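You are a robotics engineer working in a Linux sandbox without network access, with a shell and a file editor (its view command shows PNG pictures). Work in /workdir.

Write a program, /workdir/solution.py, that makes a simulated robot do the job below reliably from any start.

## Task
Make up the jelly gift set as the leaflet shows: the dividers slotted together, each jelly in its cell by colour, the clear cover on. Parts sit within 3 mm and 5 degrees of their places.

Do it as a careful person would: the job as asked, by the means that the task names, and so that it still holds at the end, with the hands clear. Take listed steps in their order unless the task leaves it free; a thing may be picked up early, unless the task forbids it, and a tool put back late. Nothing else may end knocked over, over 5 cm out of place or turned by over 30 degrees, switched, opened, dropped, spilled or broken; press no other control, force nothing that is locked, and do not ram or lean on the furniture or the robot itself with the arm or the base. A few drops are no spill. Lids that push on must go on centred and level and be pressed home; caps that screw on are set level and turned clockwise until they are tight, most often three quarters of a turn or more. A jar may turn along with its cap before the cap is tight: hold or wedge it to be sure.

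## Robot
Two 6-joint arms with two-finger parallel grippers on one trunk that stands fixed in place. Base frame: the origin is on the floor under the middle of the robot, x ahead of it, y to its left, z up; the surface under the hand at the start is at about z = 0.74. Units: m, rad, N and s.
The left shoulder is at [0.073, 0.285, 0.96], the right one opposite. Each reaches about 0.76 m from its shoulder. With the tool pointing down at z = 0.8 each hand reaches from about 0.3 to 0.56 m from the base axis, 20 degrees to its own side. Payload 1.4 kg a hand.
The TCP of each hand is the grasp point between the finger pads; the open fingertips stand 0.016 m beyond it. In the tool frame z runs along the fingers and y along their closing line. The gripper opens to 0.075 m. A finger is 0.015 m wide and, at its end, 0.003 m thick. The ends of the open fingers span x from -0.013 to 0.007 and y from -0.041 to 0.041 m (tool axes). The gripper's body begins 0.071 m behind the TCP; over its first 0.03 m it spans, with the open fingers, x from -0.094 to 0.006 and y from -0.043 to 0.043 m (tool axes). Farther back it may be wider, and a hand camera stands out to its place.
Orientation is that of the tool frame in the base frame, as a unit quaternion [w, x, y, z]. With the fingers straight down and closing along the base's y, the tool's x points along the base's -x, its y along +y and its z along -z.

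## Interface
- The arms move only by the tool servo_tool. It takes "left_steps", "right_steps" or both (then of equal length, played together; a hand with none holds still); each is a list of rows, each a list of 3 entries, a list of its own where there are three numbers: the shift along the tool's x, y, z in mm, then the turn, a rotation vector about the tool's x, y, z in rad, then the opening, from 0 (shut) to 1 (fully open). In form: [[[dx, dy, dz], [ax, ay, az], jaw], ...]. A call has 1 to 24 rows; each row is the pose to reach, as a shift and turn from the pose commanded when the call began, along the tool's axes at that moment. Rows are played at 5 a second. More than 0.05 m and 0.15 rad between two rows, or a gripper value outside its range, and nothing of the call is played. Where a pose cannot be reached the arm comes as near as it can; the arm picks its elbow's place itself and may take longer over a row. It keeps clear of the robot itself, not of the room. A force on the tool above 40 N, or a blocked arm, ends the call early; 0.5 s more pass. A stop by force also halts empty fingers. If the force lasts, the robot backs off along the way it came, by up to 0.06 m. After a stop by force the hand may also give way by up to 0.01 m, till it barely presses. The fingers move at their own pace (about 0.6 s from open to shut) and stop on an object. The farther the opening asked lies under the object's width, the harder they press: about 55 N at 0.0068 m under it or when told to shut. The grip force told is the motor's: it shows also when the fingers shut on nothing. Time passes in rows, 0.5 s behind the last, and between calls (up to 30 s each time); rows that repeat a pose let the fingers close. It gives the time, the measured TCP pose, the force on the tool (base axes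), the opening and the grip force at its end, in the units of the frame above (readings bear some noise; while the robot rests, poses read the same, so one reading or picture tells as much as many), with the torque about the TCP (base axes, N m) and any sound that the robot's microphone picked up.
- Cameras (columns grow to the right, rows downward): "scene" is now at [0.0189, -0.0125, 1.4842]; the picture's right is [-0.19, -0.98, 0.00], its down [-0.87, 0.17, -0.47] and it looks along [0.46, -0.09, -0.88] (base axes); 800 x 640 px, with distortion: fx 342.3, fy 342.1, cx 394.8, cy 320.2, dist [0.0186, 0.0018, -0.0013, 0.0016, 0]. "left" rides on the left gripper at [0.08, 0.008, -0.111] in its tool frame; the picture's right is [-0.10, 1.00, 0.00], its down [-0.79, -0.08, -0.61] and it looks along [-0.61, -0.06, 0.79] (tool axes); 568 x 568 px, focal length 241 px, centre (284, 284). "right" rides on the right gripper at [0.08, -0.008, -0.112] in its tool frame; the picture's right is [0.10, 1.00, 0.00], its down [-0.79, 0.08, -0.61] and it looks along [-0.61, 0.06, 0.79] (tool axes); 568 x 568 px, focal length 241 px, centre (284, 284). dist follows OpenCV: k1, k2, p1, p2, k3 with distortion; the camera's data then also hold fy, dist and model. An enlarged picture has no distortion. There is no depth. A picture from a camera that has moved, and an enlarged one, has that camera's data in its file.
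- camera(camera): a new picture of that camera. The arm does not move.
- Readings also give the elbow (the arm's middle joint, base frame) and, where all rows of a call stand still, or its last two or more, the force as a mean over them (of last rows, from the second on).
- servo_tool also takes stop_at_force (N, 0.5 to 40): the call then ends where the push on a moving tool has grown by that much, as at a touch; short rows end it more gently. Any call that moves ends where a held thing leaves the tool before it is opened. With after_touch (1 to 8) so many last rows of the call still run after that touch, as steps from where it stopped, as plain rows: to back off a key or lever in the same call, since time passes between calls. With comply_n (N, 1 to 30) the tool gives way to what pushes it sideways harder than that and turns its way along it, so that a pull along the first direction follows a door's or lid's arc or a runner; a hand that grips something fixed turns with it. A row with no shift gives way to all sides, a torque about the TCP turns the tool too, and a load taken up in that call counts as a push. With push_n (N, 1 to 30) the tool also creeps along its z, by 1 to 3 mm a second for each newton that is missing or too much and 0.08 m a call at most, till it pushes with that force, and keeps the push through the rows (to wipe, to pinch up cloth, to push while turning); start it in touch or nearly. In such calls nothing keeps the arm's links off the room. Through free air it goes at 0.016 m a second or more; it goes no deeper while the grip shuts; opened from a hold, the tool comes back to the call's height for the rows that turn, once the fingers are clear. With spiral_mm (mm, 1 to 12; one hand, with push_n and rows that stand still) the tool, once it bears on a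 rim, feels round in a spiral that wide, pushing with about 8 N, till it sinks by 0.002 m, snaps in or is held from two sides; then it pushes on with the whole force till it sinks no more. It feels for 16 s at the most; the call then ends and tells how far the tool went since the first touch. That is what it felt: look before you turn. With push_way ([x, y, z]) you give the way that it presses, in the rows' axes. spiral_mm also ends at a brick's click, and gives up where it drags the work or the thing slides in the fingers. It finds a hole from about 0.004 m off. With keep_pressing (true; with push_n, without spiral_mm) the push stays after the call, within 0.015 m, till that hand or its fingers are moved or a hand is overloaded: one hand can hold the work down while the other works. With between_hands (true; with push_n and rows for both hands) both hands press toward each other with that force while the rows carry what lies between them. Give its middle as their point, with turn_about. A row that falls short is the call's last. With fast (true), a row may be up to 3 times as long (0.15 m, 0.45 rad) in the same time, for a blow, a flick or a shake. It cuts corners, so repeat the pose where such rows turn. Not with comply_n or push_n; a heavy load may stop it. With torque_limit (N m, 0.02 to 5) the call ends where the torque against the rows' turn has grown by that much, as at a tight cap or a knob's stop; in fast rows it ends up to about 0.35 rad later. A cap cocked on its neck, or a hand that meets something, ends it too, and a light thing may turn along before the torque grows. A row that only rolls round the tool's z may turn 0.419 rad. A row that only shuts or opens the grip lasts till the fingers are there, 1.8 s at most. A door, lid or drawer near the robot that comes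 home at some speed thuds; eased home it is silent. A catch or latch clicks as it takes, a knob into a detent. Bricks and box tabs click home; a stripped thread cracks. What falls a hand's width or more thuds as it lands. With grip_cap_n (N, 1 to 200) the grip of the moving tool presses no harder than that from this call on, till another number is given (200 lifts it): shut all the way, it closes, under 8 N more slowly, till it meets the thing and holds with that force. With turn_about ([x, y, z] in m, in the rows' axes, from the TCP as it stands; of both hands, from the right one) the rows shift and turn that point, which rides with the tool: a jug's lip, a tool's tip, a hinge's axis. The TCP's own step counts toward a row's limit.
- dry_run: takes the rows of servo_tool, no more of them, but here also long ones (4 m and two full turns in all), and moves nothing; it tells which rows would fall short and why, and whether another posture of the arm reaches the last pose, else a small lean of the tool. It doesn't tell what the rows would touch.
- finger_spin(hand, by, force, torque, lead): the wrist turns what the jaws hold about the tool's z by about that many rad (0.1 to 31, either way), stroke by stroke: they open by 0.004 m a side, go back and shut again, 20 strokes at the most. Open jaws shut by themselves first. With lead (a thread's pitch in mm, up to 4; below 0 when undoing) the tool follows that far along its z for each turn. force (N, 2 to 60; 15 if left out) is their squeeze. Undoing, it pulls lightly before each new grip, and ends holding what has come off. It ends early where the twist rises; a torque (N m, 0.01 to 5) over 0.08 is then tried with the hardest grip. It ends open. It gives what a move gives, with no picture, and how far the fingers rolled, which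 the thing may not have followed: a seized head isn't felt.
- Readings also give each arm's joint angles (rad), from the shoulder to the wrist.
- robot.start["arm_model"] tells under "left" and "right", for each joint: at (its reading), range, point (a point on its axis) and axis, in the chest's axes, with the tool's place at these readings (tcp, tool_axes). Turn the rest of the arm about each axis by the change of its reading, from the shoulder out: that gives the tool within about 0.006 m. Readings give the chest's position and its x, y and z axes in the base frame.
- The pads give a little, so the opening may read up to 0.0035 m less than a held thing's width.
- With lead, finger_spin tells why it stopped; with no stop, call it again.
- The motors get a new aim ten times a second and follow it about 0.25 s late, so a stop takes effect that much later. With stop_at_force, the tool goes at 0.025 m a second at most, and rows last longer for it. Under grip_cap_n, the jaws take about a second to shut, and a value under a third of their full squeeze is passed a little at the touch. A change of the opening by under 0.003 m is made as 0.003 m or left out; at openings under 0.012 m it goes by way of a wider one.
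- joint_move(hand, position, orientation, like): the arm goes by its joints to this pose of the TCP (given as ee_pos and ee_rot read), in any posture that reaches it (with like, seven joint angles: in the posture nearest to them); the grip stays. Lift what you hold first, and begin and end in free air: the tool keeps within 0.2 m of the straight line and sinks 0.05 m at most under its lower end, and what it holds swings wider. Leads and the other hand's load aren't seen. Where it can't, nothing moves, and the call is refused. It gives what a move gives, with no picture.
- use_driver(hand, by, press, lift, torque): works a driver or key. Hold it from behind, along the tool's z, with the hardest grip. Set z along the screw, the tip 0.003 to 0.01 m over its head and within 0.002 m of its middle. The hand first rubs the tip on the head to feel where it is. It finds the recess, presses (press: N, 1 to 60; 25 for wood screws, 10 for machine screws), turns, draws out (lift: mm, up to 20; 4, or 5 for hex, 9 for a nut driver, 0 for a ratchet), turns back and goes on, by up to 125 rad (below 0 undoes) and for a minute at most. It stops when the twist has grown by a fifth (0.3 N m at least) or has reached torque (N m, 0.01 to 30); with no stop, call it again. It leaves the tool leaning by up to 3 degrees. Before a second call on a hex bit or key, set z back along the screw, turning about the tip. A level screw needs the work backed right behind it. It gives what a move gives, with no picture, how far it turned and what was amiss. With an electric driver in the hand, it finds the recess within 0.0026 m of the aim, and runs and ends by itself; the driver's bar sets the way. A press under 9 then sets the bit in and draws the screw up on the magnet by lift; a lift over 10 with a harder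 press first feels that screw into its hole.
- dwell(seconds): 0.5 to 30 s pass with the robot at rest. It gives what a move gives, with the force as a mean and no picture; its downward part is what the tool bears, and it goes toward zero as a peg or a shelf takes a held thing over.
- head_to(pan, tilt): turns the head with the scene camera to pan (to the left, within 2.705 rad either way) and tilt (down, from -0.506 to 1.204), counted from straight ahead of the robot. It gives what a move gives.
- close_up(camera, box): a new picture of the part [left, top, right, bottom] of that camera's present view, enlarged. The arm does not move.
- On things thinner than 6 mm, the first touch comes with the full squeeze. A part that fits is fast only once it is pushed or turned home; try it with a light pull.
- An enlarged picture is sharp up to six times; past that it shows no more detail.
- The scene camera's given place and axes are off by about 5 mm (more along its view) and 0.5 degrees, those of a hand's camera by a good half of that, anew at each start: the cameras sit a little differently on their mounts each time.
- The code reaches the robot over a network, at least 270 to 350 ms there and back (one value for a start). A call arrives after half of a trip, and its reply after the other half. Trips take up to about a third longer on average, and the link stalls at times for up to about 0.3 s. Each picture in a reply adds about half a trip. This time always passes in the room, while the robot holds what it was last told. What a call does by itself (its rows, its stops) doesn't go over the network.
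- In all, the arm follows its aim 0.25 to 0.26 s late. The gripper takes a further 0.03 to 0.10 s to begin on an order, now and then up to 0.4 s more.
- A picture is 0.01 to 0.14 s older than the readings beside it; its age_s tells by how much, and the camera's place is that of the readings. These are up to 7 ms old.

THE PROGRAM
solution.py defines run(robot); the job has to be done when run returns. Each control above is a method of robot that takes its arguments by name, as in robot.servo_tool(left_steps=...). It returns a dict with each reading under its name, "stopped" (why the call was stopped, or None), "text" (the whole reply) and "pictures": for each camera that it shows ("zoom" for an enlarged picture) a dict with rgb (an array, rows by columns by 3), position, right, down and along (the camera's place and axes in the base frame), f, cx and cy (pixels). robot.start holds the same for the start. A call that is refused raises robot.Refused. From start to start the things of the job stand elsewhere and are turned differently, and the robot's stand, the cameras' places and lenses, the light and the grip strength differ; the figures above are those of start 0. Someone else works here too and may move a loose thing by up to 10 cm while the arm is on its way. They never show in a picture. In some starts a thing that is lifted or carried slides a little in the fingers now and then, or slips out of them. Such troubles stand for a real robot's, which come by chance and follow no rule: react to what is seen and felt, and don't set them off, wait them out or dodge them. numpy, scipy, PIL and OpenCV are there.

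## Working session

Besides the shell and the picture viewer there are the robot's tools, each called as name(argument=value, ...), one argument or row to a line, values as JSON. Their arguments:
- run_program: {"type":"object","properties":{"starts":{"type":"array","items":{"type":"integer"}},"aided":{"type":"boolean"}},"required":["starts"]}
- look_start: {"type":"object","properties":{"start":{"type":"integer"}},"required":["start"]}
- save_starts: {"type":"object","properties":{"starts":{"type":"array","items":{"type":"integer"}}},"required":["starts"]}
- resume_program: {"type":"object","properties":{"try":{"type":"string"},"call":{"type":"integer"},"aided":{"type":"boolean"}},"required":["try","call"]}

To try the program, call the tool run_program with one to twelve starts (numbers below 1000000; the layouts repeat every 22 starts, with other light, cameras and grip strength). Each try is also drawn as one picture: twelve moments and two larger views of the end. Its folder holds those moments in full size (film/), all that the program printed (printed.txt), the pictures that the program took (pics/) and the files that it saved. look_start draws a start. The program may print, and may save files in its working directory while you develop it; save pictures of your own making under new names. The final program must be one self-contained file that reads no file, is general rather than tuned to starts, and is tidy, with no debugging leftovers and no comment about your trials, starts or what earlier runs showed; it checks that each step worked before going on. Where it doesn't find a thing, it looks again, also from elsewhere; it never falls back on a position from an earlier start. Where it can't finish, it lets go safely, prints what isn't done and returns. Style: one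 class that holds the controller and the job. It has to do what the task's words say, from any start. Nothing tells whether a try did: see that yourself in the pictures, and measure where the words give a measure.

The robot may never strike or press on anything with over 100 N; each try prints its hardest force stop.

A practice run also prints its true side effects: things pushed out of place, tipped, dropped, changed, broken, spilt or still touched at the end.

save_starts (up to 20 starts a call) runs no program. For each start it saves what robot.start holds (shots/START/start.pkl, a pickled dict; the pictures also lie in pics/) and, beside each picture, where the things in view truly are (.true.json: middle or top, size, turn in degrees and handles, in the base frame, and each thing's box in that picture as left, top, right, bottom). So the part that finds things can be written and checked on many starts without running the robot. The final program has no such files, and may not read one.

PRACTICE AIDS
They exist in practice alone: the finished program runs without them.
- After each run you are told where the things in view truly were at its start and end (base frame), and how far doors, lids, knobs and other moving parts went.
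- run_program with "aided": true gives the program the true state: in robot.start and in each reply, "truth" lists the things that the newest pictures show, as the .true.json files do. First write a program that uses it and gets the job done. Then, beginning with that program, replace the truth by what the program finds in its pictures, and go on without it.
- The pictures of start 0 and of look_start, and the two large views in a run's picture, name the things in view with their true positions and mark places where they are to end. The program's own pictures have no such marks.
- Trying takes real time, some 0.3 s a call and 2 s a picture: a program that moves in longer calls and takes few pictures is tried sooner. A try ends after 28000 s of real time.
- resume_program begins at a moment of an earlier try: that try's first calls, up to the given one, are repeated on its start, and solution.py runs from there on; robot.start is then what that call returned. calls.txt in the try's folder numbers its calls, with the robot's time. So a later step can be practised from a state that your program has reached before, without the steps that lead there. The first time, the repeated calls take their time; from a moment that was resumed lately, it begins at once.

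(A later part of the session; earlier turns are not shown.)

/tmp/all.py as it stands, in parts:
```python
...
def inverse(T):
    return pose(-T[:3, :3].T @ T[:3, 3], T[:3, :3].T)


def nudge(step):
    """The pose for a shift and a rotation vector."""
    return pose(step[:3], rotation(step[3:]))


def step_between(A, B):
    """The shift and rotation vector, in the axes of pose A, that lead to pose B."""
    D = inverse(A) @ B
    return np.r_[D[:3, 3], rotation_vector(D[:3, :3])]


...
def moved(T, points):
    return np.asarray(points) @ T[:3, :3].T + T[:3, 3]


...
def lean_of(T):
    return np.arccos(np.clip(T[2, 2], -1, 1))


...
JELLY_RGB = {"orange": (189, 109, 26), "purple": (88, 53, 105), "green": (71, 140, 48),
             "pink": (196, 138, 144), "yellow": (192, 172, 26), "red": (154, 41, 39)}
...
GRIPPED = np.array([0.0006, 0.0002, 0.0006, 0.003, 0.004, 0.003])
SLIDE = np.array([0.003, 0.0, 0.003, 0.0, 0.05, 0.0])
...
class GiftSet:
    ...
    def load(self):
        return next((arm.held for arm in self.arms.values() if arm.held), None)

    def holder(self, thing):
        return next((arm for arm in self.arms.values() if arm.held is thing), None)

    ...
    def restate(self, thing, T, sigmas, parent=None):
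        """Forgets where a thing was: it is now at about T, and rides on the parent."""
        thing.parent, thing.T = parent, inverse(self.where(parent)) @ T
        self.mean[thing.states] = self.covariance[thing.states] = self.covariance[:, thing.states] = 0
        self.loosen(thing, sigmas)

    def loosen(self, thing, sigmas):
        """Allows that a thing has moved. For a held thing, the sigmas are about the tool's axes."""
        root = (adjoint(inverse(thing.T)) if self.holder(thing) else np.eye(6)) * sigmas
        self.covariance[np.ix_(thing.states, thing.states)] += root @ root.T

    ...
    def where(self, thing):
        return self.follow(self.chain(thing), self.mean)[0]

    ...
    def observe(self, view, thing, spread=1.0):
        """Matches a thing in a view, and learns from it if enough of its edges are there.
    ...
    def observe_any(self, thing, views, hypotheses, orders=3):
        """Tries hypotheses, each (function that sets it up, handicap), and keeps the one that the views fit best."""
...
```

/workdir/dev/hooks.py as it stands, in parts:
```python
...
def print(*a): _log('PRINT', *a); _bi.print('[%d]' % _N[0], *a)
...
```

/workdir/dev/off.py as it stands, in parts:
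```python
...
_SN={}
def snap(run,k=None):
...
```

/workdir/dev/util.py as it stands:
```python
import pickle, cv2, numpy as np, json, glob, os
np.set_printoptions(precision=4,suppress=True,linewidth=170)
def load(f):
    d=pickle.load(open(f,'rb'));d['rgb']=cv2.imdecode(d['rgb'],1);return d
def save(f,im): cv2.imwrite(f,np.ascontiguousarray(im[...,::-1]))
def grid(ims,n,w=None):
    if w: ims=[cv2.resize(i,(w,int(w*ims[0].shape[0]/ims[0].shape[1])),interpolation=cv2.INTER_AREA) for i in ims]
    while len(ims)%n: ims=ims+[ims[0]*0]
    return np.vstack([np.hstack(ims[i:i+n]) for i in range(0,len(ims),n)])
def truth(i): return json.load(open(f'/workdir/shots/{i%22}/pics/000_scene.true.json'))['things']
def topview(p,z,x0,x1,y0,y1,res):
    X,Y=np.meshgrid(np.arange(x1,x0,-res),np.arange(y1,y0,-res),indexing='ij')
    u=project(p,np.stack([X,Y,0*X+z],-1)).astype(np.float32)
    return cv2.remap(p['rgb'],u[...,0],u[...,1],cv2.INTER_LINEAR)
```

```bash
cd /workdir && cat src/8_moving.py src/9_job.py
```

```text
    # ------------------------------------------------------------ moving

    def true_pose(self, arm, command):
        q = joints_for(arm.hand, command)
        return self.follow(self.arm_chain(arm, q), self.mean)[0] @ inverse(link_poses(arm.hand, q)[-1]) @ command

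    def command_for(self, arm, T):
        """The pose to command so that the tool truly comes to T."""
        command = T
        for _ in range(4):
            command = command @ inverse(self.true_pose(arm, command)) @ T
        return command

    def play(self, arm, commands, **options):
        """Sends the tool through commanded poses. Gives the reason if it was stopped.

        Rows count from the last command. A stop resets it; the readings after that tell to what."""
        arm.parked, commands = False, [reachable(arm.hand, T) for T in commands]
        for part in (commands[k:k + 24] for k in range(0, len(commands), 24)):
            steps = [step_between(arm.command, T) for T in part]
            rows = [[(1000 * step[:3]).tolist(), step[3:].tolist(), arm.jaw] for step in steps]
            reply = self.robot.servo_tool(**{arm.hand + "_steps": rows}, **options)
            self.note(reply)
            if reply["stopped"] or "out of reach" in reply["text"]:
                arm.command, arm.moves = arm.read, 1
                return reply["stopped"] or "out of reach"
            arm.command = part[-1]
            if not options:
                arm.moves = min(arm.moves + 1, 20)
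                arm.command = arm.command @ nudge(step_between(arm.command, arm.read) / arm.moves)

    def move(self, arm, *poses, pace=0.015, **options):
        """Goes through true poses on straight lines, and lets the arm come to rest."""
        rows = path_through([arm.command] + [self.command_for(arm, T) for T in poses], pace)
        return self.play(arm, rows + rows[-1:] * 2, **options)

    def travel(self, arm, T):
        """Goes to a pose by the joints, high enough to clear all that stands on the table."""
        end = self.command_for(arm, T)
        first, last = joints_for(arm.hand, arm.command), joints_for(arm.hand, end)
        between = np.linspace(first, last, int(abs(last - first).max() / 0.07) + 2)[1:-1]
        path = [arm.command, *(link_poses(arm.hand, q)[-1] for q in between), end]
        points = gripper_points(round(arm.width if arm.held else OPEN * arm.jaw, 3))
        if arm.held:
            points = np.vstack([points, moved(arm.held.T, footprint(arm.held.shape))])
        heights = widened(height_map(self.ground, self.bodies(arm.held)), 12)
        rise = depth_in(heights, np.array([self.true_pose(arm, P) for P in path_through(path, 0.015)]), points).max() + 0.01
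        if rise > 0.002:
            path = [path[0], *(raised(P, rise) for P in (path[0], *path, end)), end]
        stop = self.play(arm, path_through(path + [end] * 2, 0.04))
        require(not stop, f"the {arm.hand} arm was stopped on its way: {stop}")

    def set_fingers(self, arm, width, squeeze=200):
        arm.jaw = min(1.0, float(width) / OPEN)
        self.play(arm, [arm.command], grip_cap_n=squeeze)

    def let_go(self, arm, width):
        """Opens the fingers, but not so that they wedge themselves between two walls."""
        self.set_fingers(arm, width)
        if arm.width < width - 0.002:
            self.set_fingers(arm, max(arm.width - 0.003, 0.0))
        arm.held = None

    def park(self, arm):
        if not arm.parked:
            self.travel(arm, (ASIDE if arm.held else WATCHING)[arm.hand])
            arm.parked = True

    def viewpoint(self, arm, spot, turn, tilt, height):
        """A pose in easy reach from which the hand's camera sees a spot."""
        out = spot[:2] - shoulder(arm.hand)[:2]
        heading = np.arctan2(out[1], out[0]) + turn
        near = spot[:2] - (0.02 + 0.15 * tilt) * np.array([np.cos(heading), np.sin(heading)])
        for back in np.arange(0, 0.4, 0.02):
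            T = tool_pose((*(near - back * unit(out)), height), heading, tilt)
            if joint_margin(joints_for(arm.hand, T)) > 0.2:
                break
        return T

    def train(self, arm):
        """Learns an arm's errors by looking at the tray and at its own fingertips in several postures."""
        arm.jaw, tips, matched = 1.0, self.new_thing("fingertips", arm, pose()), 0
        for turn, tilt, height in TRAINING:
            self.travel(arm, self.viewpoint(arm, self.where(self.tray)[:3, 3], SIDE[arm.hand] * turn, tilt, height))
            view = self.picture(arm.hand)
            if (self.observe(view, self.tray) or 0) >= SUPPORT:
                self.study([view])
                self.observe(self.picture(arm.hand, FINGERTIP_BOX), tips)
                matched += 1
        self.park(arm)
        arm.trained = matched >= 2
        require(arm.trained, f"the {arm.hand} hand's camera doesn't see the tray")

    # ------------------------------------------------------------ handling

    def look(self, arm, thing):
        """Looks with the hand's camera, and from the sides too if the hand holds something or misses the thing."""
        views = [self.picture(arm.hand)]
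        if not arm.held:
            self.study(views)
        if arm.held or (thing.support or 0) < SUPPORT:
            self.study(self.side_views(self.where(arm.held or thing)[:3, 3]) + views * bool(arm.held))
        thing.found = bool(thing.support is None or thing.support >= SUPPORT or thing is arm.held)
        require(thing.found, f"the {thing.kind} is not where it should be")

    def miss(self, arm, target):
        """How far the tool, or the corners of what it holds, are from a target: sideways and in height."""
        T, points = self.where(arm), np.zeros((1, 3))
        if arm.held:
            points = moved(inverse(T) @ self.where(arm.held), box(*zip(arm.held.shape.low, arm.held.shape.high)))
        misses = moved(T, points) - moved(target, points)
        return np.linalg.norm(misses[:, :2], axis=1).max(), abs(misses[:, 2]).max()

    def come_down(self, arm, target, tolerance, thing):
        """Lowers the tool onto a target that each look may shift. Gives the offset of the aim that met it.

        Small steps stick in the joints, so each try begins higher up."""
        trim = np.zeros(6)
        for attempt in range(6):
            aim = target() @ nudge(trim)
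            top = raised(aim, max(self.where(arm)[2, 3] - aim[2, 3], 0.008))
            stop = self.move(arm, top, top, aim, pace=0.005, stop_at_force=TOUCH)
            require(not stop, f"the {arm.hand} hand was stopped: {stop}")
            self.look(arm, thing)
            sideways, upward = self.miss(arm, target())
            if max(sideways / tolerance, upward / 0.003) < 1 + 0.25 * attempt:
                return trim
            trim = (trim - step_between(aim, self.where(arm))) / 2
        raise RuntimeError(f"the {arm.hand} hand doesn't get to its place")

    def take(self, way):
        arm, thing = way.arm, way.thing
        arm.jaw = float(way.width + GRASPS[thing.kind].opening) / OPEN
        self.travel(arm, raised(self.where(thing) @ way.grip, HOVER))
        self.loosen(thing, flat(0.002, 0.01))
        thing.may_stray = thing is not self.tray
        self.look(arm, thing)
        self.come_down(arm, lambda: self.where(thing) @ way.grip, 0.002, thing)
        self.set_fingers(arm, 0, squeeze=25 if thing.kind in JELLY_RGB else 200)
        view = self.picture(arm.hand)
        free = (1, 0, 1, 1, 1, 1) if thing.kind in JELLY_RGB else (1, 0, 1, 0, 1, 0)
        grip = way.grip @ nudge(step_between(self.where(thing) @ way.grip, self.where(arm)) * free)
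        arm.held, arm.way = thing, way
        self.restate(thing, self.where(arm) @ inverse(grip), GRIPPED, arm)
        self.check_hold(arm)
        self.study([view])

    @staticmethod
    def holds(arm):
        return arm.width > 0.001 and abs(arm.width - arm.way.width) < 0.005

    def check_hold(self, arm):
        require(self.holds(arm), f"the {arm.held.kind} is not in the fingers")

    def tool_for(self, way, height):
        """Where the tool has to be for the held thing to be so high over its goal."""
        goal = raised(self.where(way.base) @ way.goal, max(height, way.lowest))
        return goal @ inverse(self.where(way.thing)) @ self.where(way.arm)

    def check_room(self, way):
        """Finds how low the fingers may go and still open, with the thing as it now lies in them."""
        way.lowest = -np.inf
        points = gripper_points(round(way.width + GRASPS[way.thing.kind].release, 4))
        way.lowest = float(depth_in(self.levels(way.thing)[0], self.tool_for(way, 0)[None], points)[0]) + 0.002
        require(way.lowest < 0.018, f"the {way.thing.kind} lies badly in the fingers")

    def lower(self, way, trim, heights, gap):
        """Lowers the held thing to one height after the other, until all of it is within a gap of its goal."""
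        for height in heights:
            if self.miss(way.arm, self.tool_for(way, 0))[1] > gap:
                self.move(way.arm, self.tool_for(way, height) @ nudge(trim), pace=0.004, stop_at_force=TOUCH)
                self.check_hold(way.arm)
                self.loosen(self.tray, flat(0.001, 0.005))
                self.look(way.arm, way.base or way.thing)
        return self.miss(way.arm, self.tool_for(way, 0))[1] < max(gap, 0.004)

    def insert(self, way):
        """Lines the held thing up over its goal and lowers it. Tells if it went in."""
        slotted = way.base and way.thing.kind not in JELLY_RGB
        height, tolerance = (0.034, 0.001) if slotted else (0.0, 0.0012)
        trim = self.come_down(way.arm, lambda: self.tool_for(way, height), tolerance, way.base or way.thing)
        return self.lower(way, trim, (0.02, 0.016), 0.0255) and self.lower(way, trim, (-0.001, -0.005), 0.002)

    def put(self, way):
        arm, thing = way.arm, way.thing
        hover = 0.046 if thing.kind in DIVIDERS else 0.055
        for _ in range(4):
            stop = self.move(arm, raised(self.where(arm), max(TABLE + FLOOR + hover - self.where(thing)[2, 3], 0)))
            require(not stop, f"the {thing.kind} doesn't come up: {stop}")
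            self.travel(arm, self.tool_for(way, hover))
            self.check_hold(arm)
            self.loosen(self.tray, flat(0.001, 0.005))
            self.look(arm, way.base or thing)
            self.check_room(way)
            if self.insert(way):
                return self.release(way)
        raise RuntimeError(f"the {thing.kind} doesn't go in")

    def drag(self, way):
        self.move(way.arm, self.tool_for(way, 0), pace=0.008, stop_at_force=TOUCH)
        self.release(way)

    def release(self, way):
        arm, thing = way.arm, way.thing
        T = self.where(thing)
        self.let_go(arm, way.width + GRASPS[thing.kind].release)
        if way.base:
            self.restate(thing, self.where(way.base) @ way.goal, STOOD if thing.kind in JELLY_RGB else SLOTTED, way.base)
            for other in self.things:
                if other.parent is self.tray and other.kind in JELLY_RGB:
                    self.loosen(other, flat(0.0005, 0.001))
            self.loosen(self.tray, flat(0.001, 0.005))
        else:
            self.restate(thing, upright(*T[:2, 3], TABLE, yaw_of(T)), flat(0.003, 0.03))
        self.move(arm, raised(self.where(arm), HOVER), pace=0.008)
        self.look(arm, thing)

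    # ------------------------------------------------------------ the job

    def carry_out(self, way):
        for other in self.arms.values():
            if other is not way.arm:
                self.park(other)
        if not way.arm.held:
            self.take(way)
        self.drag(way) if way.thing is self.tray else self.put(way)

    def withdraw(self, arm):
        """Lifts a hand clear after a trouble. It keeps what it holds, unless that is the tray."""
        thing = arm.held
        if thing and (thing is self.tray or not self.holds(arm)):
            T = self.where(thing)
            self.let_go(arm, min(arm.width + 0.012, OPEN))
            thing.found = thing is self.tray
            self.restate(thing, T, flat(0.003, 0.03))
        if not arm.parked and self.where(arm)[2, 3] < TABLE + 0.17:
            self.move(arm, raised(self.where(arm), HOVER), pace=0.008)

    def get_ready(self):
        for arm in self.arms.values():
            self.withdraw(arm)
        self.survey()
        for arm in self.arms.values():
            if not arm.trained:
                self.train(arm)

    def finish(self):
        """Sets down what is still held, takes the hands away and tells what isn't done."""
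        if self.load:
            with suppress(*self.troubles):
                way = self.detour(self.load)
                require(np.isfinite(way.cost), "there is no free spot")
                self.carry_out(way)
        for arm in self.arms.values():
            with suppress(*self.troubles):
                if arm.held:
                    self.move(arm, raised(self.where(arm), TABLE - self.where(arm.held)[2, 3]), stop_at_force=TOUCH)
                    self.let_go(arm, min(arm.width + 0.012, OPEN))
                self.withdraw(arm)
                self.park(arm)
        left = [place.kind for step in self.open_places() for place in step]
        print("Not done: " + ", ".join(left) if left else "The gift set is made up.")

    def work(self):
        """Fills place after place. It takes stock at first, after each trouble, before the cover and at the end."""
        sure = False
        for _ in range(ROUNDS):
            try:
                if not sure:
                    self.get_ready()
                if self.closed() or len(self.setbacks) > TROUBLES:
                    break
                self.carry_out(self.plan(self.open_places()))
                sure = len(self.open_places()) > 1
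            except self.troubles as trouble:
                print(trouble)
                self.setbacks.append(self.where(min(self.arms.values(), key=lambda arm: arm.parked)))
                sure = False
        self.finish()


def run(robot):
    GiftSet(robot).work()
```

```bash
cd /workdir && cat dev/hooks.py dev/build.sh dev/c2.py dev/replay.py dev/check.py dev/extra.py dev/L; ls runs | tail -30; ls /tmp/snap* | wc -l
```

```text
# ================= DEV HOOKS (never part of the final program) =================
import pickle as _pickle, time as _time, traceback as _tb, builtins as _bi, sys as _sys
_LOG = []; _REC = []; _N = [0, 0.0]
def _log(*a): _LOG.append('%3d %4.0fs ' % tuple(_N) + ' '.join(str(x) for x in a))
def print(*a): _log('PRINT', *a); _bi.print('[%d]' % _N[0], *a)
def _r(v, k=1e3, n=1): return '(' + ' '.join('%.*f' % (n, x * k) for x in np.ravel(v)) + ')'
def _d(s): return _r(s[:3]) + _r(s[3:], 57.3)
class _Robot:
    def __init__(s, robot):
        s.r = robot; s.start = robot.start; s.Refused = getattr(robot, 'Refused', KeyError); s.truth = None
        _REC.append(('start', {}, s.strip(robot.start)))
    def strip(s, r):
        r = dict(r); r['pictures'] = {c: {k: v for k, v in p.items() if k != 'rgb'} for c, p in r.get('pictures', {}).items()}; return r
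    def __getattr__(s, name):
        def call(**kw):
            r = getattr(s.r, name)(**kw); _N[0] += 1; _N[1] = r.get('time', _N[1]); _REC.append((name, kw, s.strip(r))); s.truth = r.get('truth')
            if name == 'servo_tool':
                h = 'left' if 'left_steps' in kw else 'right'; rows = kw[h + '_steps']
                extra = [l for l in r['text'].split('\n') if not l.startswith(('time', 'left', 'right', 'chest', 'head', 'stop')) or 'out of reach' in l]
                _log('   servo', h[0], len(rows), _r(rows[-1][0], 1), 'F' + _r(r[h + '_contact_force'], 1, 0), 'w%.1f' % (r[h + '_width'] * 1e3), *extra, r['stopped'] or '')
            return r
        return call
def _wrap(name, after=None, before=None):
    if not hasattr(GiftSet, name): return
    f = getattr(GiftSet, name)
    def g(self, *a, **k):
        if before: before(self, *a, **k)
        r = f(self, *a, **k)
        if after: after(self, r, *a, **k)
        return r
    setattr(GiftSet, name, g)
def _short(t): return t.kind[:2] + t.kind[5:7] * (' ' in t.kind)
_SH = {}
def _study(self, r, views):
    _log('   see', ''.join(v.arm.hand[0] if v.arm else 's' for v in views), ' '.join('%s%s%s' % (_short(t), '*' * (t is self.load) + "'" * (t.parent is self.tray), '/'.join('-' if x is None else '%d' % (x * 100) for x in _SH[id(t)]) if t is self.load or t is self.tray else '%d' % (t.support * 100)) for t in self.things if t.support is not None and (t is self.load or t is self.tray or (_W[0] and t is _W[0].thing) or t.support < .45 and t.kind not in DIVIDERS and t.parent is not None)))
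_wrap('study', before=lambda s, views: _SH.update({id(s.tray): []}))
def _any(s, r, thing, views, *a, **k):
    _SH[id(thing)] = r
    if not s.holder(thing) and (len(views) > 2 or len(a[0]) > 2): _log('  find', thing.kind, len(a[0]), [int(x * 100) for x in r], _r(moved(s.where(thing), thing.shape.middle), 1e3, 0), _true(s, thing))
_wrap('observe_any', _any)
def _fit(self, t):
    ps = [p for s in self.steps for p in s if p.kind == t.kind]
    if not ps: return ''
    p = min(ps, key=lambda p: self.misfit(t, p)); T = inverse(self.where(self.tray) @ p.T) @ self.where(t)
    return '%s %.2f%s' % (_short(t), self.misfit(t, p), _r(moved(T, t.shape.middle) - t.shape.middle) + '%.1f' % np.degrees(lean_of(T)))
def _way(self, way):
    _W[0] = way
    T = self.where(way.thing) @ way.grip
    _log('WAY', way.thing.kind, way.arm.hand, 'cost %.1f tilt %.0f' % (way.cost, np.degrees(np.arccos(-T[2, 2]))), 'from', _r(T[:3, 3], 1e3, 0), 'to', _r((self.where(way.base) @ way.goal)[:3, 3], 1e3, 0), '' if way.base else 'TABLE')
_wrap('study', _study); _wrap('carry_out', before=_way)
_wrap('survey', lambda s, r, *a, **k: _log('SURVEY missing', [t.kind for t in s.roster if not t.found]))
_W = [None]
def _true(s, t):
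    tr = s.robot.truth or []; c = moved(s.where(t), t.shape.middle); c0 = moved(s.where(s.tray), s.tray.shape.middle)
    a = [x for x in tr if x['name'].startswith(t.kind)]; b = [x for x in tr if 'tray' in x['name']]
    if not a or not b: return ''
    a = min(a, key=lambda x: np.linalg.norm(x['centre'] - c))
    return 'est-true ' + _r(s.where(s.tray)[:3, :3].T @ ((c - c0) - (np.array(a['centre']) - b[0]['centre']))) + ' tilt %.1f/%d' % (np.degrees(lean_of(s.where(t))), a['tilt'])
def _miss(s, r, arm, target):
    w = _W[0]; _log('  miss', _r(r), *(['h%.1f' % ((s.where(w.thing)[2, 3] - .746) * 1e3), 'inhand', _d(step_between(pose(), inverse(s.where(arm)) @ s.where(w.thing) @ w.grip)), _true(s, w.thing)] if arm.held else []))
_wrap('miss', _miss)
_wrap('release', lambda s, r, way, *a, **k: _log('  FIT', _fit(s, way.thing), _true(s, way.thing)))
_obs = GiftSet.observe
def _observe(self, view, thing, *a, **k):
    r = _obs(self, view, thing, *a, **k)
    if thing.kind == 'fingertips': _log('   tips', r and round(r, 2))
    if thing is self.tray and id(thing) in _SH: _SH[id(thing)].append(r)
    return r
GiftSet.observe = _observe
_PROVOKE = {}
_put = GiftSet.put; _PN = [0]
def _put2(self, way):
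    if way.thing.kind in JELLY_RGB and way.base and not getattr(way.thing, 'provoked', 0):
        way.thing.provoked = 1; _PN[0] += 1; mode = _PROVOKE.get(_PN[0]); arm = way.arm; t = way.thing
        if mode:
            T = self.where(t); G = inverse(T) @ self.where(arm); tray = self.where(self.tray)
            self.move(arm, raised(self.where(arm), 0.06))
            if mode[0] == 'jelly':
                o = min((self.where(x) for x in self.things if x.kind in JELLY_RGB and x is not t and x.parent is None), key=lambda o: np.linalg.norm(o[:3, 3] - T[:3, 3]))
                P = pose(o[:3, 3] + (mode[1], 0, 0.06), T[:3, :3])
            if mode[0] == 'tray': P = raised(tray @ pose((mode[1], mode[2], 0)) @ pose(R=way.goal[:3, :3]), 0.062)
            if mode[0] == 'tilt': P = raised(T, 0.05) @ G @ nudge([0, 0, 0, mode[1], 0, 0]) @ inverse(G)
            self.travel(arm, P @ G); self.set_fingers(arm, OPEN); _log('PROVOKED', mode); self.check_hold(arm)
    return _put(self, way)
GiftSet.put = _put2
def run(robot):
    job = GiftSet(_Robot(robot)); t = _time.process_time(); run.job = job
    try: job.work()
    except Exception: print(_tb.format_exc()[-900:])
    finally:
        try:
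            fits = [_fit(job, t) for t in job.things if t.kind in GRASPS and t is not job.tray]; _log('END', *fits)
            _bi.print('calls %d, %.0f s, cpu %.0f s; found %d; misfits' % (*_N, _time.process_time() - t, len(job.things)), ' '.join(f.split('(')[0].replace(' ', '') for f in fits))
        finally:
            open('log.txt', 'w').write('\n'.join(_LOG) + '\n'); _pickle.dump(_REC, open('rec.pkl', 'wb'))
#!/bin/bash
# build.sh [final]
cd /workdir; export LC_ALL=C
if [ "$1" = final ]; then cat src/*.py > solution.py; else cat src/*.py dev/hooks.py > solution.py; fi
python3 -c "import ast;ast.parse(open('solution.py').read())" && wc -l solution.py
# held jelly: restart from the grip-time estimate at the first look of each put
exec(open('/workdir/dev/off.py').read())
if os.environ.get('PRE'): exec(os.environ['PRE'])
def errs(job,t,tr):
    c=moved(job.where(t),t.shape.middle);c0=moved(job.where(job.tray),job.tray.shape.middle)
    a=[x for x in tr if x['name'].startswith(t.kind)];b=[x for x in tr if 'tray' in x['name']]
    if not a or not b: return None
    a=min(a,key=lambda x:np.linalg.norm(x['centre']-c));e=(c-c0)-(np.array(a['centre'])-b[0]['centre'])
    return np.r_[np.hypot(*e[:2])*1e3,e[2]*1e3,np.degrees(lean_of(job.where(t))),a['tilt']] if np.linalg.norm(e)<.03 else None
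A=[]
for run in sys.argv[1:]:
    run='016_start'+run;grip=None
    for k in snap(run):
        D,vs,_,_=pickle.loads(_SN[run][k]);held=[a.held for a in D['arms'].values() if a.held]
        if not held or held[0].kind not in JELLY_RGB: grip=None;continue
        job,v,tr=snap(run,k);t=job.load;arm=job.holder(t);old=errs(job,t,tr)
        if len(vs)==1: grip=t.T@nudge(t_mean:=job.mean[t.states]);continue
        if grip is None: continue
        job.restate(t,job.where(arm)@grip,GRIPPED,arm);none=errs(job,t,tr)
        sh=job.observe_any(t,job.views,[(lambda:None,0),(lambda:job.loosen(t,SLIDE),.15)]);new=errs(job,t,tr)
        d=step_between(inverse(grip),inverse(job.where(t))@job.where(arm));grip=None
        if new is None or old is None: continue
        A.append([none,old,new]);f=lambda e:'%.1f %4.1f %.1f/%d'%tuple(e)
        if max(max(e[0],abs(e[1]),abs(e[2]-e[3])) for e in A[-1])>2: print(run[-2:],k,t.kind[:2],'tool%.0f'%np.degrees(np.arccos(-job.where(arm)[2,2])),'none',f(none),'| old',f(old),'| new',f(new),[s and int(s*100) for s in sh])
A=np.array(A);A[...,2]-=A[...,3];print(len(A),np.sqrt((A[...,:3]**2).mean(0)).round(2).tolist())
# deterministic replay of a run with its own solution.py; pickles a snapshot of the job before each picture's study
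import sys,pickle,glob,os,cv2,copy,numpy as np
d=os.path.abspath(sys.argv[1]);R=pickle.load(open(d+'/rec.pkl','rb'))
files=[f for f in sorted(glob.glob(d+'/pics/*.png'),key=lambda f:int(os.path.basename(f).split('_')[0])) if not os.path.basename(f).startswith('000')]
class Replay:
    Refused=KeyError
    def __init__(s):
        s.k=0;s.f=0;s.start=R[0][2]
        for c,p in s.start['pictures'].items(): p['rgb']=cv2.imread(f'{d}/pics/000_{c}.png')[...,::-1]
    def __getattr__(s,name):
        def call(**kw):
            s.k+=1;n,kw0,r=R[s.k];assert n==name,(s.k,n,name);r=copy.deepcopy(r)
            for c,p in r['pictures'].items():
                assert files[s.f].endswith(c+'.png');p['rgb']=cv2.imread(files[s.f])[...,::-1];s.file=files[s.f];s.f+=1
            s.last=r;return r
        return call
exec(compile(open(d+'/solution.py').read(),'solution.py','exec'))
rob=Replay();SN={}
_st=GiftSet.study
_pic=GiftSet.picture
def pic(self,*a,**k):
    v=_pic(self,*a,**k);v.file=rob.file;return v
GiftSet.picture=pic
def st(self,views):
    _st(self,views)
    robot,lenses,ground=self.robot,self.lenses,self.ground;self.robot=self.lenses=self.ground=None
    vs=[copy.copy(v) for v in views]
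    for v in vs: v.rgb=v.channels=None
    shapes=[t.shape for t in self.roster]
    for t in self.roster: t.shape=None
    SN[rob.k]=pickle.dumps((self.__dict__,vs,None,rob.last.get('truth')))
    for t,s in zip(self.roster,shapes): t.shape=s
    self.robot,self.lenses,self.ground=robot,lenses,ground
GiftSet.study=st
os.chdir('/tmp');run(rob);pickle.dump(SN,open('/tmp/snap_'+os.path.basename(d)+'.pkl','wb'))
# true end errors (mm) in the tray's frame, from the last truths of an aided run
import pickle,sys,glob,numpy as np
P=(("orange","purple","green","pink"),("yellow","red","red","yellow"),("pink","green","purple","orange"))
pl=[(c,(j-1.5)*54,(1-i)*54,768) for i,r in enumerate(P) for j,c in enumerate(r)]+[('long',0,y,760) for y in(27,-27)]+[('short',x,0,760) for x in(-54,0,54)]
for d in sorted(glob.glob('runs/'+sys.argv[1]+'_*'),key=lambda d:int(d.split('start')[1])):
    R=pickle.load(open(d+'/rec.pkl','rb'));T=[r['truth'] for n,k,r in R if r.get('truth') and r['pictures']][-6:]
    tray=[t for tr in T for t in tr if 'tray' in t['name']][-1];a=np.radians(tray['yaw']);M=np.array([[np.cos(a),np.sin(a)],[-np.sin(a),np.cos(a)]]);E={}
    for tr in T:
        for t in tr:
            p=np.r_[M@(np.array(t['centre'][:2])-tray['centre'][:2]),t['centre'][2]]*1e3;c=[q for q in pl if t['name'].startswith(q[0])]
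            if c: q=min(c,key=lambda q:np.linalg.norm(p-q[1:]));E[q]=(np.linalg.norm(p-q[1:]),t['tilt'])
    j=sorted(e[0] for q,e in E.items() if q[3]==768)
    print(d[5:],len(E),'jellies max %.1f %.1f med %.1f'%(j[-1],j[-2],np.median(j)),'dividers %.1f'%max(e[0] for q,e in E.items() if q[3]==760),'tilt',max(e[1] for e in E.values()),'| ways',open(d+'/log.txt').read().count(' WAY '))
import sys,glob,re
for d in sorted(glob.glob('runs/'+sys.argv[1]+'_*'),key=lambda d:int(d.split('start')[1])):
    o=[];way=None
    for l in open(d+'/log.txt'):
        w=l.split()
        if ' WAY ' in l:
            way=w;n=0
            if 'TABLE' in l: o.append('%s:%s>table'%(w[0],w[3]))
            elif float(w[6])>7: o.append('%s:%s cost%s'%(w[0],w[3],w[6]))
        if ' FIT ' in l and way[-1]!='TABLE' and len(w)>4 and w[3]!='est-true':
            m=re.search(r'FIT (\w+) ([\d.]+)',l)
            if m and float(m[2])>=.7: o.append('%s:%s fit%s(t%s%s)'%(w[0],m[1],m[2],way[8],way[4][0]))
        if 'STOP' in l or 'stopped in' in l and 'servo' in l or 'out of reach' in l: o.append(w[0]+':STOP')
        if ' find ' in l: o.append('%s:find %s %s'%(w[0],w[3][:2],w[4]))
    print(d[-3:].lstrip('t'),' '.join(o))
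#!/bin/bash
# L run from to [grep]
r=$1; [[ $r == *_* ]] || r=015_start$r
awk -v a=$2 -v b=$3 '$1>=a && $1<=b' /workdir/runs/$r/log.txt | sed 's/^ *//; s/  */ /g; s/stopped in row \([0-9]*\) ([a-z ]*): \(.\{25\}\).*/STOP\1 \2/; s/inhand/ih/; s/est-true/et/' | cut -d' ' -f1,3- | grep -E "${4:-.}" | cut -c1-${W:-130}
015_start24
015_start26
015_start27
015_start28
015_start29
015_start30
015_start31
015_start32
015_start33
015_start34
015_start35
016_start23
016_start26
016_start28
016_start29
016_start30
016_start33
016_start35
017_start26
017_start28
017_start29
017_start30
017_start36
017_start37
017_start38
017_start39
017_start40
017_start41
017_start42
017_start43
25
```

```bash
cd /workdir && cat dev/off.py | head -50; W=150 dev/L 017_start38 285 345 'WAY|see|miss|FIT'
```

```text
# offline helpers on top of src/*
import pickle,json,glob,os,sys,time
_src=''.join(open(f).read() for f in sorted(glob.glob('/workdir/src/[1-9]*.py')))
open('/tmp/all.py','w').write(_src);exec(compile(_src,'/tmp/all.py','exec'))
exec(open('/workdir/dev/util.py').read())
from scipy.spatial.transform import Rotation as Rot
def qpose(r,h):
    q=r[h+'_ee_rot'];return pose(r[h+'_ee_pos'],Rot.from_quat([*q[1:],q[0]]).as_matrix())
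def V(f):
    p=load(f);v=view_of(p);v.cam=p['cam'];v.last=p['last'];v.name=f;return v
def draw(v,es,im=None):
    im=v.rgb.astype('uint8').copy() if im is None else im
    for e,m in es:
        for a,f in zip(e.spots,m.found):
            x,y=np.round(a).astype(int)
            if 0<x<im.shape[1]-1 and 0<y<im.shape[0]-1: im[y:y+2,x:x+2]=(0,255,0) if f else (255,0,255)
    return im
_align=align;LAST=[None]
def align(v,e,*a):
    m=_align(v,e,*a);LAST[0]=(e,m);return m
def tT(t,z=TABLE): return upright(*t['centre'][:2],z,np.radians(t['yaw']))
def true_things(i):
    tr=truth(i);W=[('tray',tT(tr[0]))]
    for k in range(1,6): W.append(('long' if k<3 else 'short',tT(tr[k],.748)))
    for n,ks in(('long',[1,2]),('short',[3,4,5])): W.append((n+' rack',upright(*np.mean([tr[k]['centre'][:2] for k in ks],0),TABLE,np.radians(tr[ks[0]]['yaw']))))
    for k,t in enumerate(tr[6:]):
        if 'jelly' in t['name']: W.append((t['name'].split()[0],tT(t)))
    return W
def feed(job,f):
    v=V(f);job.note(v.last);return job.attach(v,v.cam)
_SN={}
def snap(run,k=None):
    if run not in _SN: _SN[run]=pickle.load(open('/tmp/snap_'+run+'.pkl','rb'))
    if k is None: return sorted(_SN[run])
    D,v,f,tr=pickle.loads(_SN[run][k]);job=GiftSet.__new__(GiftSet);job.__dict__=D
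    for t in job.roster: t.shape=SHAPES[t.kind]
    W=[]
    for u in v if f is None else [v]:
        w=view_of(dict(rgb=cv2.imread(f or u.file)[...,::-1],right=u.stated[:3,0],down=u.stated[:3,1],along=u.stated[:3,2],position=u.stated[:3,3],f=u.f,cx=u.centre[0],cy=u.centre[1]))
        w.arm,w.chain=u.arm,u.chain;W.append(w)
    job.views=W;return job,W[-1],tr
def render(job,v,step=2):
    C=job.eye(v);u,w=np.meshgrid(np.arange(0,v.size[0],step),np.arange(0,v.size[1],step))
    P=moved(C,np.stack([(u-v.centre[0])/v.f,(w-v.centre[1])/v.f,0*u+1],-1).reshape(-1,3));B=job.screens(v,Record(kind=''))
    H=widened(height_map(BARE_TABLE,[(t.shape,job.where(t)) for t in job.things if t.kind!='cover' and not job.holder(t)]),1)
    return np.concatenate([appearance(C[:3,3],P[i:i+8000],B,H) for i in range(0,len(P),8000)]).reshape(*u.shape,3)
287 see l tr88 or'50
287 FIT or 0.59(-0.1 1.8 0.2)0.1 et (-0.4 -1.8 0.1) tilt 0.2/0
287 WAY purple right cost 2.2 tilt 45 from (528 -261 786) to (631 -5 746) 
290 see r tr55 or'40 pu94
292 see r tr59 pu33
294 see sl tr66/72 pu87
294 miss (1.7 1.8)
296 see r tr61 or'38 pu*26
301 see slr tr90/61/91 pu*74/67
305 see slr tr84/44/56 pu*76/85
305 miss (1.2 3.3) h4.9 ih (-2.5 0.1 -2.2)(0.1 9.9 -0.2) et (-269.7 180.1 11.1) tilt 1.2/0
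309 see slr tr82/41/75 pu*79/73
309 miss (1.7 3.3) h5.3 ih (-2.6 0.1 -2.2)(0.1 9.7 -0.2) et (-269.9 181.2 11.5) tilt 0.6/0
313 see slr tr84/43/74 pu*82/79
313 miss (1.3 3.1) h5.2 ih (-2.6 0.2 -2.2)(0.1 9.6 -0.2) et (-269.9 180.9 11.4) tilt 0.4/0
313 miss (1.3 3.1) h5.2 ih (-2.6 0.2 -2.2)(0.1 9.6 -0.2) et (-269.9 180.9 11.4) tilt 0.4/0
313 miss (1.3 3.1) h5.2 ih (-2.6 0.2 -2.2)(0.1 9.6 -0.2) et (-269.9 180.9 11.4) tilt 0.4/0
313 miss (1.3 3.1) h5.2 ih (-2.6 0.2 -2.2)(0.1 9.6 -0.2) et (-269.9 180.9 11.4) tilt 0.4/0
313 miss (1.3 3.1) h5.2 ih (-2.6 0.2 -2.2)(0.1 9.6 -0.2) et (-269.9 180.9 11.4) tilt 0.4/0
317 see slr tr83/41/75 pu*78/75
317 miss (2.1 3.2) h5.1 ih (-2.6 0.2 -2.2)(0.1 9.6 -0.2) et (-270.3 181.5 11.4) tilt 0.5/0
321 see slr tr84/39/74 pu*79/79
321 miss (2.2 3.2) h5.1 ih (-2.6 0.2 -2.2)(0.1 9.6 -0.2) et (-270.3 181.6 11.4) tilt 0.6/0
324 see r tr90 or'44 pu'68
324 FIT pu 1.30(-3.1 2.4 0.4)0.2 et (-272.2 182.3 6.7) tilt 0.3/0
324 WAY orange right cost 4.2 tilt 55 from (647 41 791) to (647 46 746) 
326 see r tr88 or'86
328 see r tr60 or'19 pu'41
330 see sl tr86/39 or'78
330 miss (0.7 3.3)
332 see r tr56 or'15
334 see sl tr82/35 or'73
334 miss (0.6 1.0)
336 see r tr54 or*60
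341 see slr tr92/55/82 or*62/63
345 see slr tr80/39/87 or*56/62 pu'27
345 miss (0.6 1.5) h1.4 ih (2.3 -0.2 0.7)(0.1 0.5 0.3) et (-0.7 -0.1 -0.7) tilt 0.4/1
345 miss (0.6 1.5) h1.4 ih (2.3 -0.2 0.7)(0.1 0.5 0.3) et (-0.7 -0.1 -0.7) tilt 0.4/1
345 miss (0.6 1.5) h1.4 ih (2.3 -0.2 0.7)(0.1 0.5 0.3) et (-0.7 -0.1 -0.7) tilt 0.4/1
345 miss (0.6 1.5) h1.4 ih (2.3 -0.2 0.7)(0.1 0.5 0.3) et (-0.7 -0.1 -0.7) tilt 0.4/1
345 miss (0.6 1.5) h1.4 ih (2.3 -0.2 0.7)(0.1 0.5 0.3) et (-0.7 -0.1 -0.7) tilt 0.4/1
345 miss (0.6 1.5) h1.4 ih (2.3 -0.2 0.7)(0.1 0.5 0.3) et (-0.7 -0.1 -0.7) tilt 0.4/1
345 miss (0.6 1.5) h1.4 ih (2.3 -0.2 0.7)(0.1 0.5 0.3) et (-0.7 -0.1 -0.7) tilt 0.4/1
```

```bash
cd /workdir && cat > dev/c3.py <<'E'
# held jelly: both hypotheses at the first look of each put; saves a table
exec(open('/workdir/dev/off.py').read())
if os.environ.get('PRE'): exec(os.environ['PRE'])
def errs(job,t,tr):
    c=moved(job.where(t),t.shape.middle);c0=moved(job.where(job.tray),job.tray.shape.middle)
    a=[x for x in tr if x['name'].startswith(t.kind)];b=[x for x in tr if 'tray' in x['name']]
    if not a or not b: return None
    a=min(a,key=lambda x:np.linalg.norm(x['centre']-c));e=(c-c0)-(np.array(a['centre'])-b[0]['centre'])
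    return np.r_[np.hypot(*e[:2])*1e3,e[2]*1e3,np.degrees(lean_of(job.where(t))),a['tilt']] if np.linalg.norm(e)<.03 else None
A=[]
for run in sys.argv[2:]:
    grip=None
    for k in snap(run):
        D,vs,_,_=pickle.loads(_SN[run][k]);held=[a.held for a in D['arms'].values() if a.held]
        if not held or held[0].kind not in JELLY_RGB: grip=None;continue
        job,v,tr=snap(run,k);t=job.load;arm=job.holder(t)
        if not isinstance(vs,list) or len(vs)==1: grip=t.T@nudge(job.mean[t.states]);continue
        if grip is None: continue
        o=dict(run=run,k=k,kind=t.kind,tool=np.degrees(np.arccos(-job.where(arm)[2,2])),hand=arm.hand,views=''.join(u.arm.hand[0] if u.arm else 's' for u in job.views))
        m,C=job.mean.copy(),job.covariance.copy()
        for name,h in (('none',lambda:None),('slide',lambda:job.loosen(t,SLIDE))):
            job.mean,job.covariance=m.copy(),C.copy();job.restate(t,job.where(arm)@grip,GRIPPED,arm)
            if name=='none': o['prior']=errs(job,t,tr)
            job.observe_any(t,job.views,[(h,0)])
            d=step_between(inverse(grip),inverse(job.where(t))@job.where(arm));e=errs(job,t,tr)
            mm,CC=job.mean.copy(),job.covariance.copy();sh=[];n=[]
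            for u in job.views:
                LAST[0]=None;sh.append(job.observe(u,t));n.append(len(LAST[0][0].spots) if LAST[0] else 0);job.mean,job.covariance=mm.copy(),CC.copy()
            o[name]=(e,d,sh,n)
        grip=None;A.append(o)
pickle.dump(A,open(sys.argv[1],'wb'));print(len(A))
E
ls /tmp/snap_* | sed 's/.*snap_//; s/.pkl//' | tr '\n' ' '
(for r in 40 41 42; do python3 dev/replay.py runs/017_start$r >/dev/null 2>&1; done) &
time python3 dev/c3.py /tmp/c3a.pkl 016_start23 016_start26 016_start28 016_start29 016_start30 016_start33 016_start35 017_start37 017_start38; wait
```

```text
012_start0 012_start13 014_start0 014_start3 015_start23 015_start24 015_start26 015_start27 015_start28 015_start29 015_start30 015_start31 015_start32 015_start33 015_start34 015_start35 016_start23 016_start26 016_start28 016_start29 016_start30 016_start33 016_start35 017_start37 017_start38 106
real	1m30.030s
user	1m19.205s
sys	0m2.904s
```

```bash
cd /workdir && (python3 dev/c3.py /tmp/c3b.pkl 017_start40 017_start41 017_start42 015_start23 015_start24 015_start26 015_start27 & python3 dev/c3.py /tmp/c3c.pkl 015_start28 015_start29 015_start30 015_start31 015_start32 015_start33 015_start34 015_start35; wait) 2>&1 | tail -5
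cat > dev/c4.py <<'E'
import pickle,numpy as np,sys
A=sum((pickle.load(open(f,'rb')) for f in sys.argv[1:]),[])
f=lambda e:'-' if e is None else '%.1f %4.1f %4.1f/%d'%tuple(e)
S=lambda sh:sum(s-.25 for s in sh if s is not None)
for o in A:
    (e0,d0,s0,n0),(e1,d1,s1,n1)=o['none'],o['slide']
    bad=e0 is not None and max(e0[0],abs(e0[1]),abs(e0[2]-e0[3]))>2.5
    if S(s1)-S(s0)>.1 or bad: print(o['run'][1:3]+':'+o['run'][-2:],o['k'],o['kind'][:2],'%.0f'%o['tool'],o['hand'][0],o['views'],'gain%.2f'%(S(s1)-S(s0)),*['%s>%s'%tuple('-' if s is None else int(s*100) for s in p) for p in zip(s0,s1)],'|',f(e0),'|',f(e1),'|',np.round(d1[[0,2]]*1e3,1),'%.0f'%np.degrees(d1[4]))
print(len(A))
E
python3 dev/c4.py /tmp/c3a.pkl /tmp/c3b.pkl /tmp/c3c.pkl
```

```text
0
39
16:23 320 pu 49 r slr gain0.74 ->- 29>94 23>33 | 0.5 -3.8  0.9/1 | 1.0  0.4  0.2/1 | [2.3 3.6] 1
16:23 574 or 20 r slr gain0.43 70>85 80>87 50>72 | 1.3  0.4  0.8/3 | 1.3  0.2  3.8/3 | [0.2 0.9] 4
16:26 229 pu 35 r slr gain0.91 ->85 84>91 20>43 | - | - | [0.5 0.2] 3
16:26 293 pi 20 r slr gain0.04 88>89 71>74 73>73 | 3.3  0.2  0.5/0 | 3.2  0.1  0.5/0 | [ 0.2 -0.6] 0
16:28 320 pu 30 l srl gain0.18 62>65 78>89 49>54 | - | - | [-0.4 -0.8] 2
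16:30 246 pi 25 r slr gain0.62 56>78 79>93 49>73 | 1.8 -1.1  0.3/4 | 0.6  0.0  4.3/4 | [0.7 2.2] 5
16:35 318 pu 50 r slr gain0.13 ->- 95>100 55>64 | - | - | [0.8 0.3] -2
17:38 301 pu 45 r slr gain0.20 ->- 84>67 34>71 | - | - | [3.3 2.8] -9
17:40 224 or 45 r slr gain0.29 ->- 90>61 29>88 | - | - | [3.5 1.8] -9
17:40 438 ye 40 r slr gain-0.02 ->- 92>92 49>46 | 2.6  0.3  0.4/1 | 2.5  0.3  0.4/1 | [ 0.3 -0.7] 0
17:40 559 or 11 r slr gain-0.01 87>87 87>88 90>88 | 2.6  0.2  0.6/0 | 2.6  0.1  0.9/0 | [ 0.3 -0.2] 0
17:41 348 re 15 r slr gain0.10 79>81 83>83 85>93 | 1.2 -0.1  0.4/2 | 0.6 -0.1  2.0/2 | [0.8 2.1] 2
17:42 405 pi 30 r slr gain-0.00 ->- 87>87 55>55 | 2.6  0.1  0.4/0 | 2.7  0.1  0.4/0 | [ 0.7 -0.9] 0
17:42 471 or 55 r slr gain0.23 ->- 96>96 72>95 | - | - | [0.1 0.1] -0
145
```

```bash
cd /workdir && cat > dev/c5.py <<'E'
# slide test on side views only, at every look with a load, from the snapshot's state
exec(open('/workdir/dev/off.py').read())
G=[]
for run in sys.argv[1:]:
    for k in snap(run):
        D,vs,_,_=pickle.loads(_SN[run][k]);held=[a.held for a in D['arms'].values() if a.held]
        if not held or len(vs)==1 or held[0].kind=='tray': continue
        job,v,tr=snap(run,k);t=job.load;arm=job.holder(t);sides=[u for u in job.views if u.arm is not arm]
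        m,C=job.mean.copy(),job.covariance.copy();T0=inverse(job.where(t))@job.where(arm);r=[]
        for h in (lambda:None,lambda:job.loosen(t,SLIDE)):
            job.mean,job.covariance=m.copy(),C.copy();r.append(job.observe_any(t,sides,[(h,0)]))
        d=step_between(T0,inverse(job.where(t))@job.where(arm));g=sum(r[1])-.25*len(r[1])-sum(r[0])+.25*len(r[0]);G.append(g)
        if g>.08: print(run[1:3]+':'+run[-2:],k,t.kind[:2],'gain%.2f'%g,[int(100*s) for s in r[0]],[int(100*s) for s in r[1]],np.round(d[[0,2]]*1e3,1),'%.0f'%np.degrees(d[4]),'h%.0f'%((job.where(t)[2,3]-.746)*1e3))
print(len(G))
E
(python3 dev/c5.py 017_start40 017_start41 017_start42 016_start30 016_start33 & python3 dev/c5.py 017_start37 017_start38 016_start23 016_start26 016_start28; wait) 2>&1 | tail -70
```

```text
17:38 284 or gain0.16 [65] [81] [3.3 1.2] 3 h3
17:38 301 pu gain0.23 [67] [90] [-1.8 -1.4] 5 h54
17:38 345 or gain0.11 [61] [71] [0.6 0.7] -1 h2
17:38 427 pu gain0.60 [] [84] [2.3 1.4] 3 h2
17:38 473 gr gain0.12 [88, 75] [87, 88] [-0.   0.1] 1 h3
17:38 491 pi gain0.15 [81, 78] [88, 85] [-0.1  0.3] 1 h58
17:38 617 gr gain0.14 [80, 81] [87, 87] [-0.  -0.3] -0 h56
17:38 621 gr gain0.18 [80, 95] [94, 100] [-0.3 -0.5] 1 h1
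17:38 625 gr gain0.20 [78, 85] [91, 91] [-0.2 -0.4] 1 h1
17:38 643 pu gain0.31 [59] [90] [0.7 0.2] 0 h2
16:23 224 or gain0.47 [45] [92] [3.6 0.6] 5 h55
16:23 228 or gain0.31 [43] [75] [4. 1.] 3 h4
16:23 232 or gain0.32 [45] [77] [3.  0.2] 3 h4
16:23 280 pu gain0.50 [12] [62] [6.  2.8] 4 h3
16:23 288 pu gain0.26 [18] [44] [0. 0.] 0 h-0
16:23 320 pu gain0.72 [23] [95] [1.8 2.9] 5 h54
16:23 324 pu gain0.70 [15] [84] [1.5 2.8] 5 h2
16:23 538 gr gain0.22 [72, 67] [84, 77] [-0.1 -0.2] 1 h1
16:23 558 pu gain0.14 [70, 82] [83, 82] [-0.1 -0.1] 0 h2
16:23 578 or gain0.09 [90, 79] [97, 81] [-0.  -0.1] -0 h2
16:26 279 gr gain0.09 [92, 71] [82, 89] [-0.1 -0.2] 0 h1
16:26 297 pi gain0.10 [52, 81] [88, 55] [ 0.1 -0.3] 0 h1
16:26 315 ye gain0.10 [72, 79] [73, 89] [ 0.2 -0.8] 0 h0
16:26 319 ye gain0.16 [76, 75] [76, 90] [ 0.2 -0.7] 0 h-1
16:26 359 re gain0.09 [87, 81] [90, 87] [ 0.1 -0. ] -0 h54
16:28 285 pu gain0.12 [71, 77] [85, 74] [ 0.  -0.7] 0 h48
332
17:40 224 or gain0.19 [61] [81] [-1.9 -1.3] 5 h55
17:40 259 or gain0.41 [44] [85] [4.2 2. ] 4 h53
17:40 354 pi gain0.14 [21, 68] [31, 71] [-0.2  0.3] 1 h2
17:40 416 re gain0.12 [81, 78] [93, 77] [ 0.1 -0.2] -0 h52
17:40 420 re gain0.14 [74, 74] [90, 73] [-0.  -0.4] 1 h2
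17:40 456 pi gain0.09 [82, 82] [88, 85] [-0. -0.] 1 h55
17:40 488 gr gain0.16 [74] [90] [-1.5 -1. ] 5 h1
17:40 492 gr gain0.11 [76] [87] [-1.1 -0.9] 5 h1
17:40 496 gr gain0.11 [72] [83] [-1.2 -0.9] 4 h2
17:40 500 gr gain0.13 [73] [86] [-1.1 -0.8] 4 h2
17:40 516 gr gain0.09 [90, 78] [86, 91] [-0.  -0.1] -0 h53
17:40 520 gr gain0.09 [78, 80] [82, 86] [-0.1 -0.2] 0 h2
17:40 524 gr gain0.14 [82, 71] [80, 87] [-0.  -0.2] 0 h-0
17:41 60 lo gain0.09 [89, 79] [89, 88] [0.1 0. ] -0 h-0
17:41 239 pu gain0.10 [87, 63] [97, 63] [-0.1 -0.1] 0 h54
17:41 243 pu gain0.13 [70, 90] [82, 91] [-0.2 -0.5] 1 h-0
17:41 279 pi gain0.16 [74, 85] [92, 82] [-0.1 -0.2] 0 h53
17:41 315 re gain0.58 [93] [94, 81] [0.2 0.1] -0 h54
17:41 407 gr gain0.14 [77, 79] [92, 77] [ 0.  -0.2] 1 h0
17:41 425 pu gain0.11 [89, 66] [95, 71] [-0.  -0.8] 2 h-0
17:42 74 lo gain0.14 [90, 62] [73, 92] [0.1 0.1] -0 h0
17:42 244 gr gain0.13 [64, 95] [84, 89] [-0.1 -0.1] 1 h56
17:42 368 re gain0.10 [67, 83] [93, 67] [-0.  -0.2] 0 h0
17:42 504 co gain0.12 [74, 73] [83, 75] [-0.1  0.2] 0 h34
16:30 124 lo gain0.37 [42, 94] [79, 94] [0. 0.] 0 h-0
16:30 231 sh gain0.12 [87, 77] [83, 93] [-0.1  0.1] -0 h0
16:30 286 pi gain0.12 [85, 60] [90, 68] [-0.6  1.1] -3 h49
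16:30 294 pi gain0.55 [37] [91] [-0.6 -0.5] -3 h-1
16:30 298 pi gain0.25 [88, 35] [93, 56] [-0.7 -0.6] -3 h-1
16:30 337 gr gain0.10 [91, 69] [80, 90] [ 0.  -0.3] -1 h52
16:30 341 gr gain0.29 [60, 91] [89, 90] [-0.4  0.7] 1 h3
16:30 561 gr gain0.19 [74, 80] [94, 79] [ 0.2 -0.4] 1 h1
16:33 62 lo gain0.13 [59, 38] [48, 62] [-0.1  0.1] 0 h1
16:33 228 gr gain0.08 [91] [100] [-0.3 -0.3] -1 h1
16:33 250 pu gain0.12 [75] [88] [ 0.3 -0.3] 4 h1
16:33 276 gr gain0.10 [8] [18] [0. 0.] 0 h-3
16:33 341 ye gain0.18 [89, 72] [90, 89] [-0.  -0.1] 0 h55
16:33 363 re gain0.09 [84, 87] [91, 89] [0.  0.4] 1 h1
16:33 422 or gain0.11 [84, 92] [94, 93] [0.1 0.5] 2 h57
16:33 445 pu gain0.15 [83, 82] [84, 96] [-0.1  0.4] 2 h2
16:33 449 pu gain0.09 [82, 83] [84, 92] [-0.1  0.3] 2 h2
16:33 476 gr gain0.12 [78, 91] [95, 86] [0.1 0.1] 2 h2
365
```

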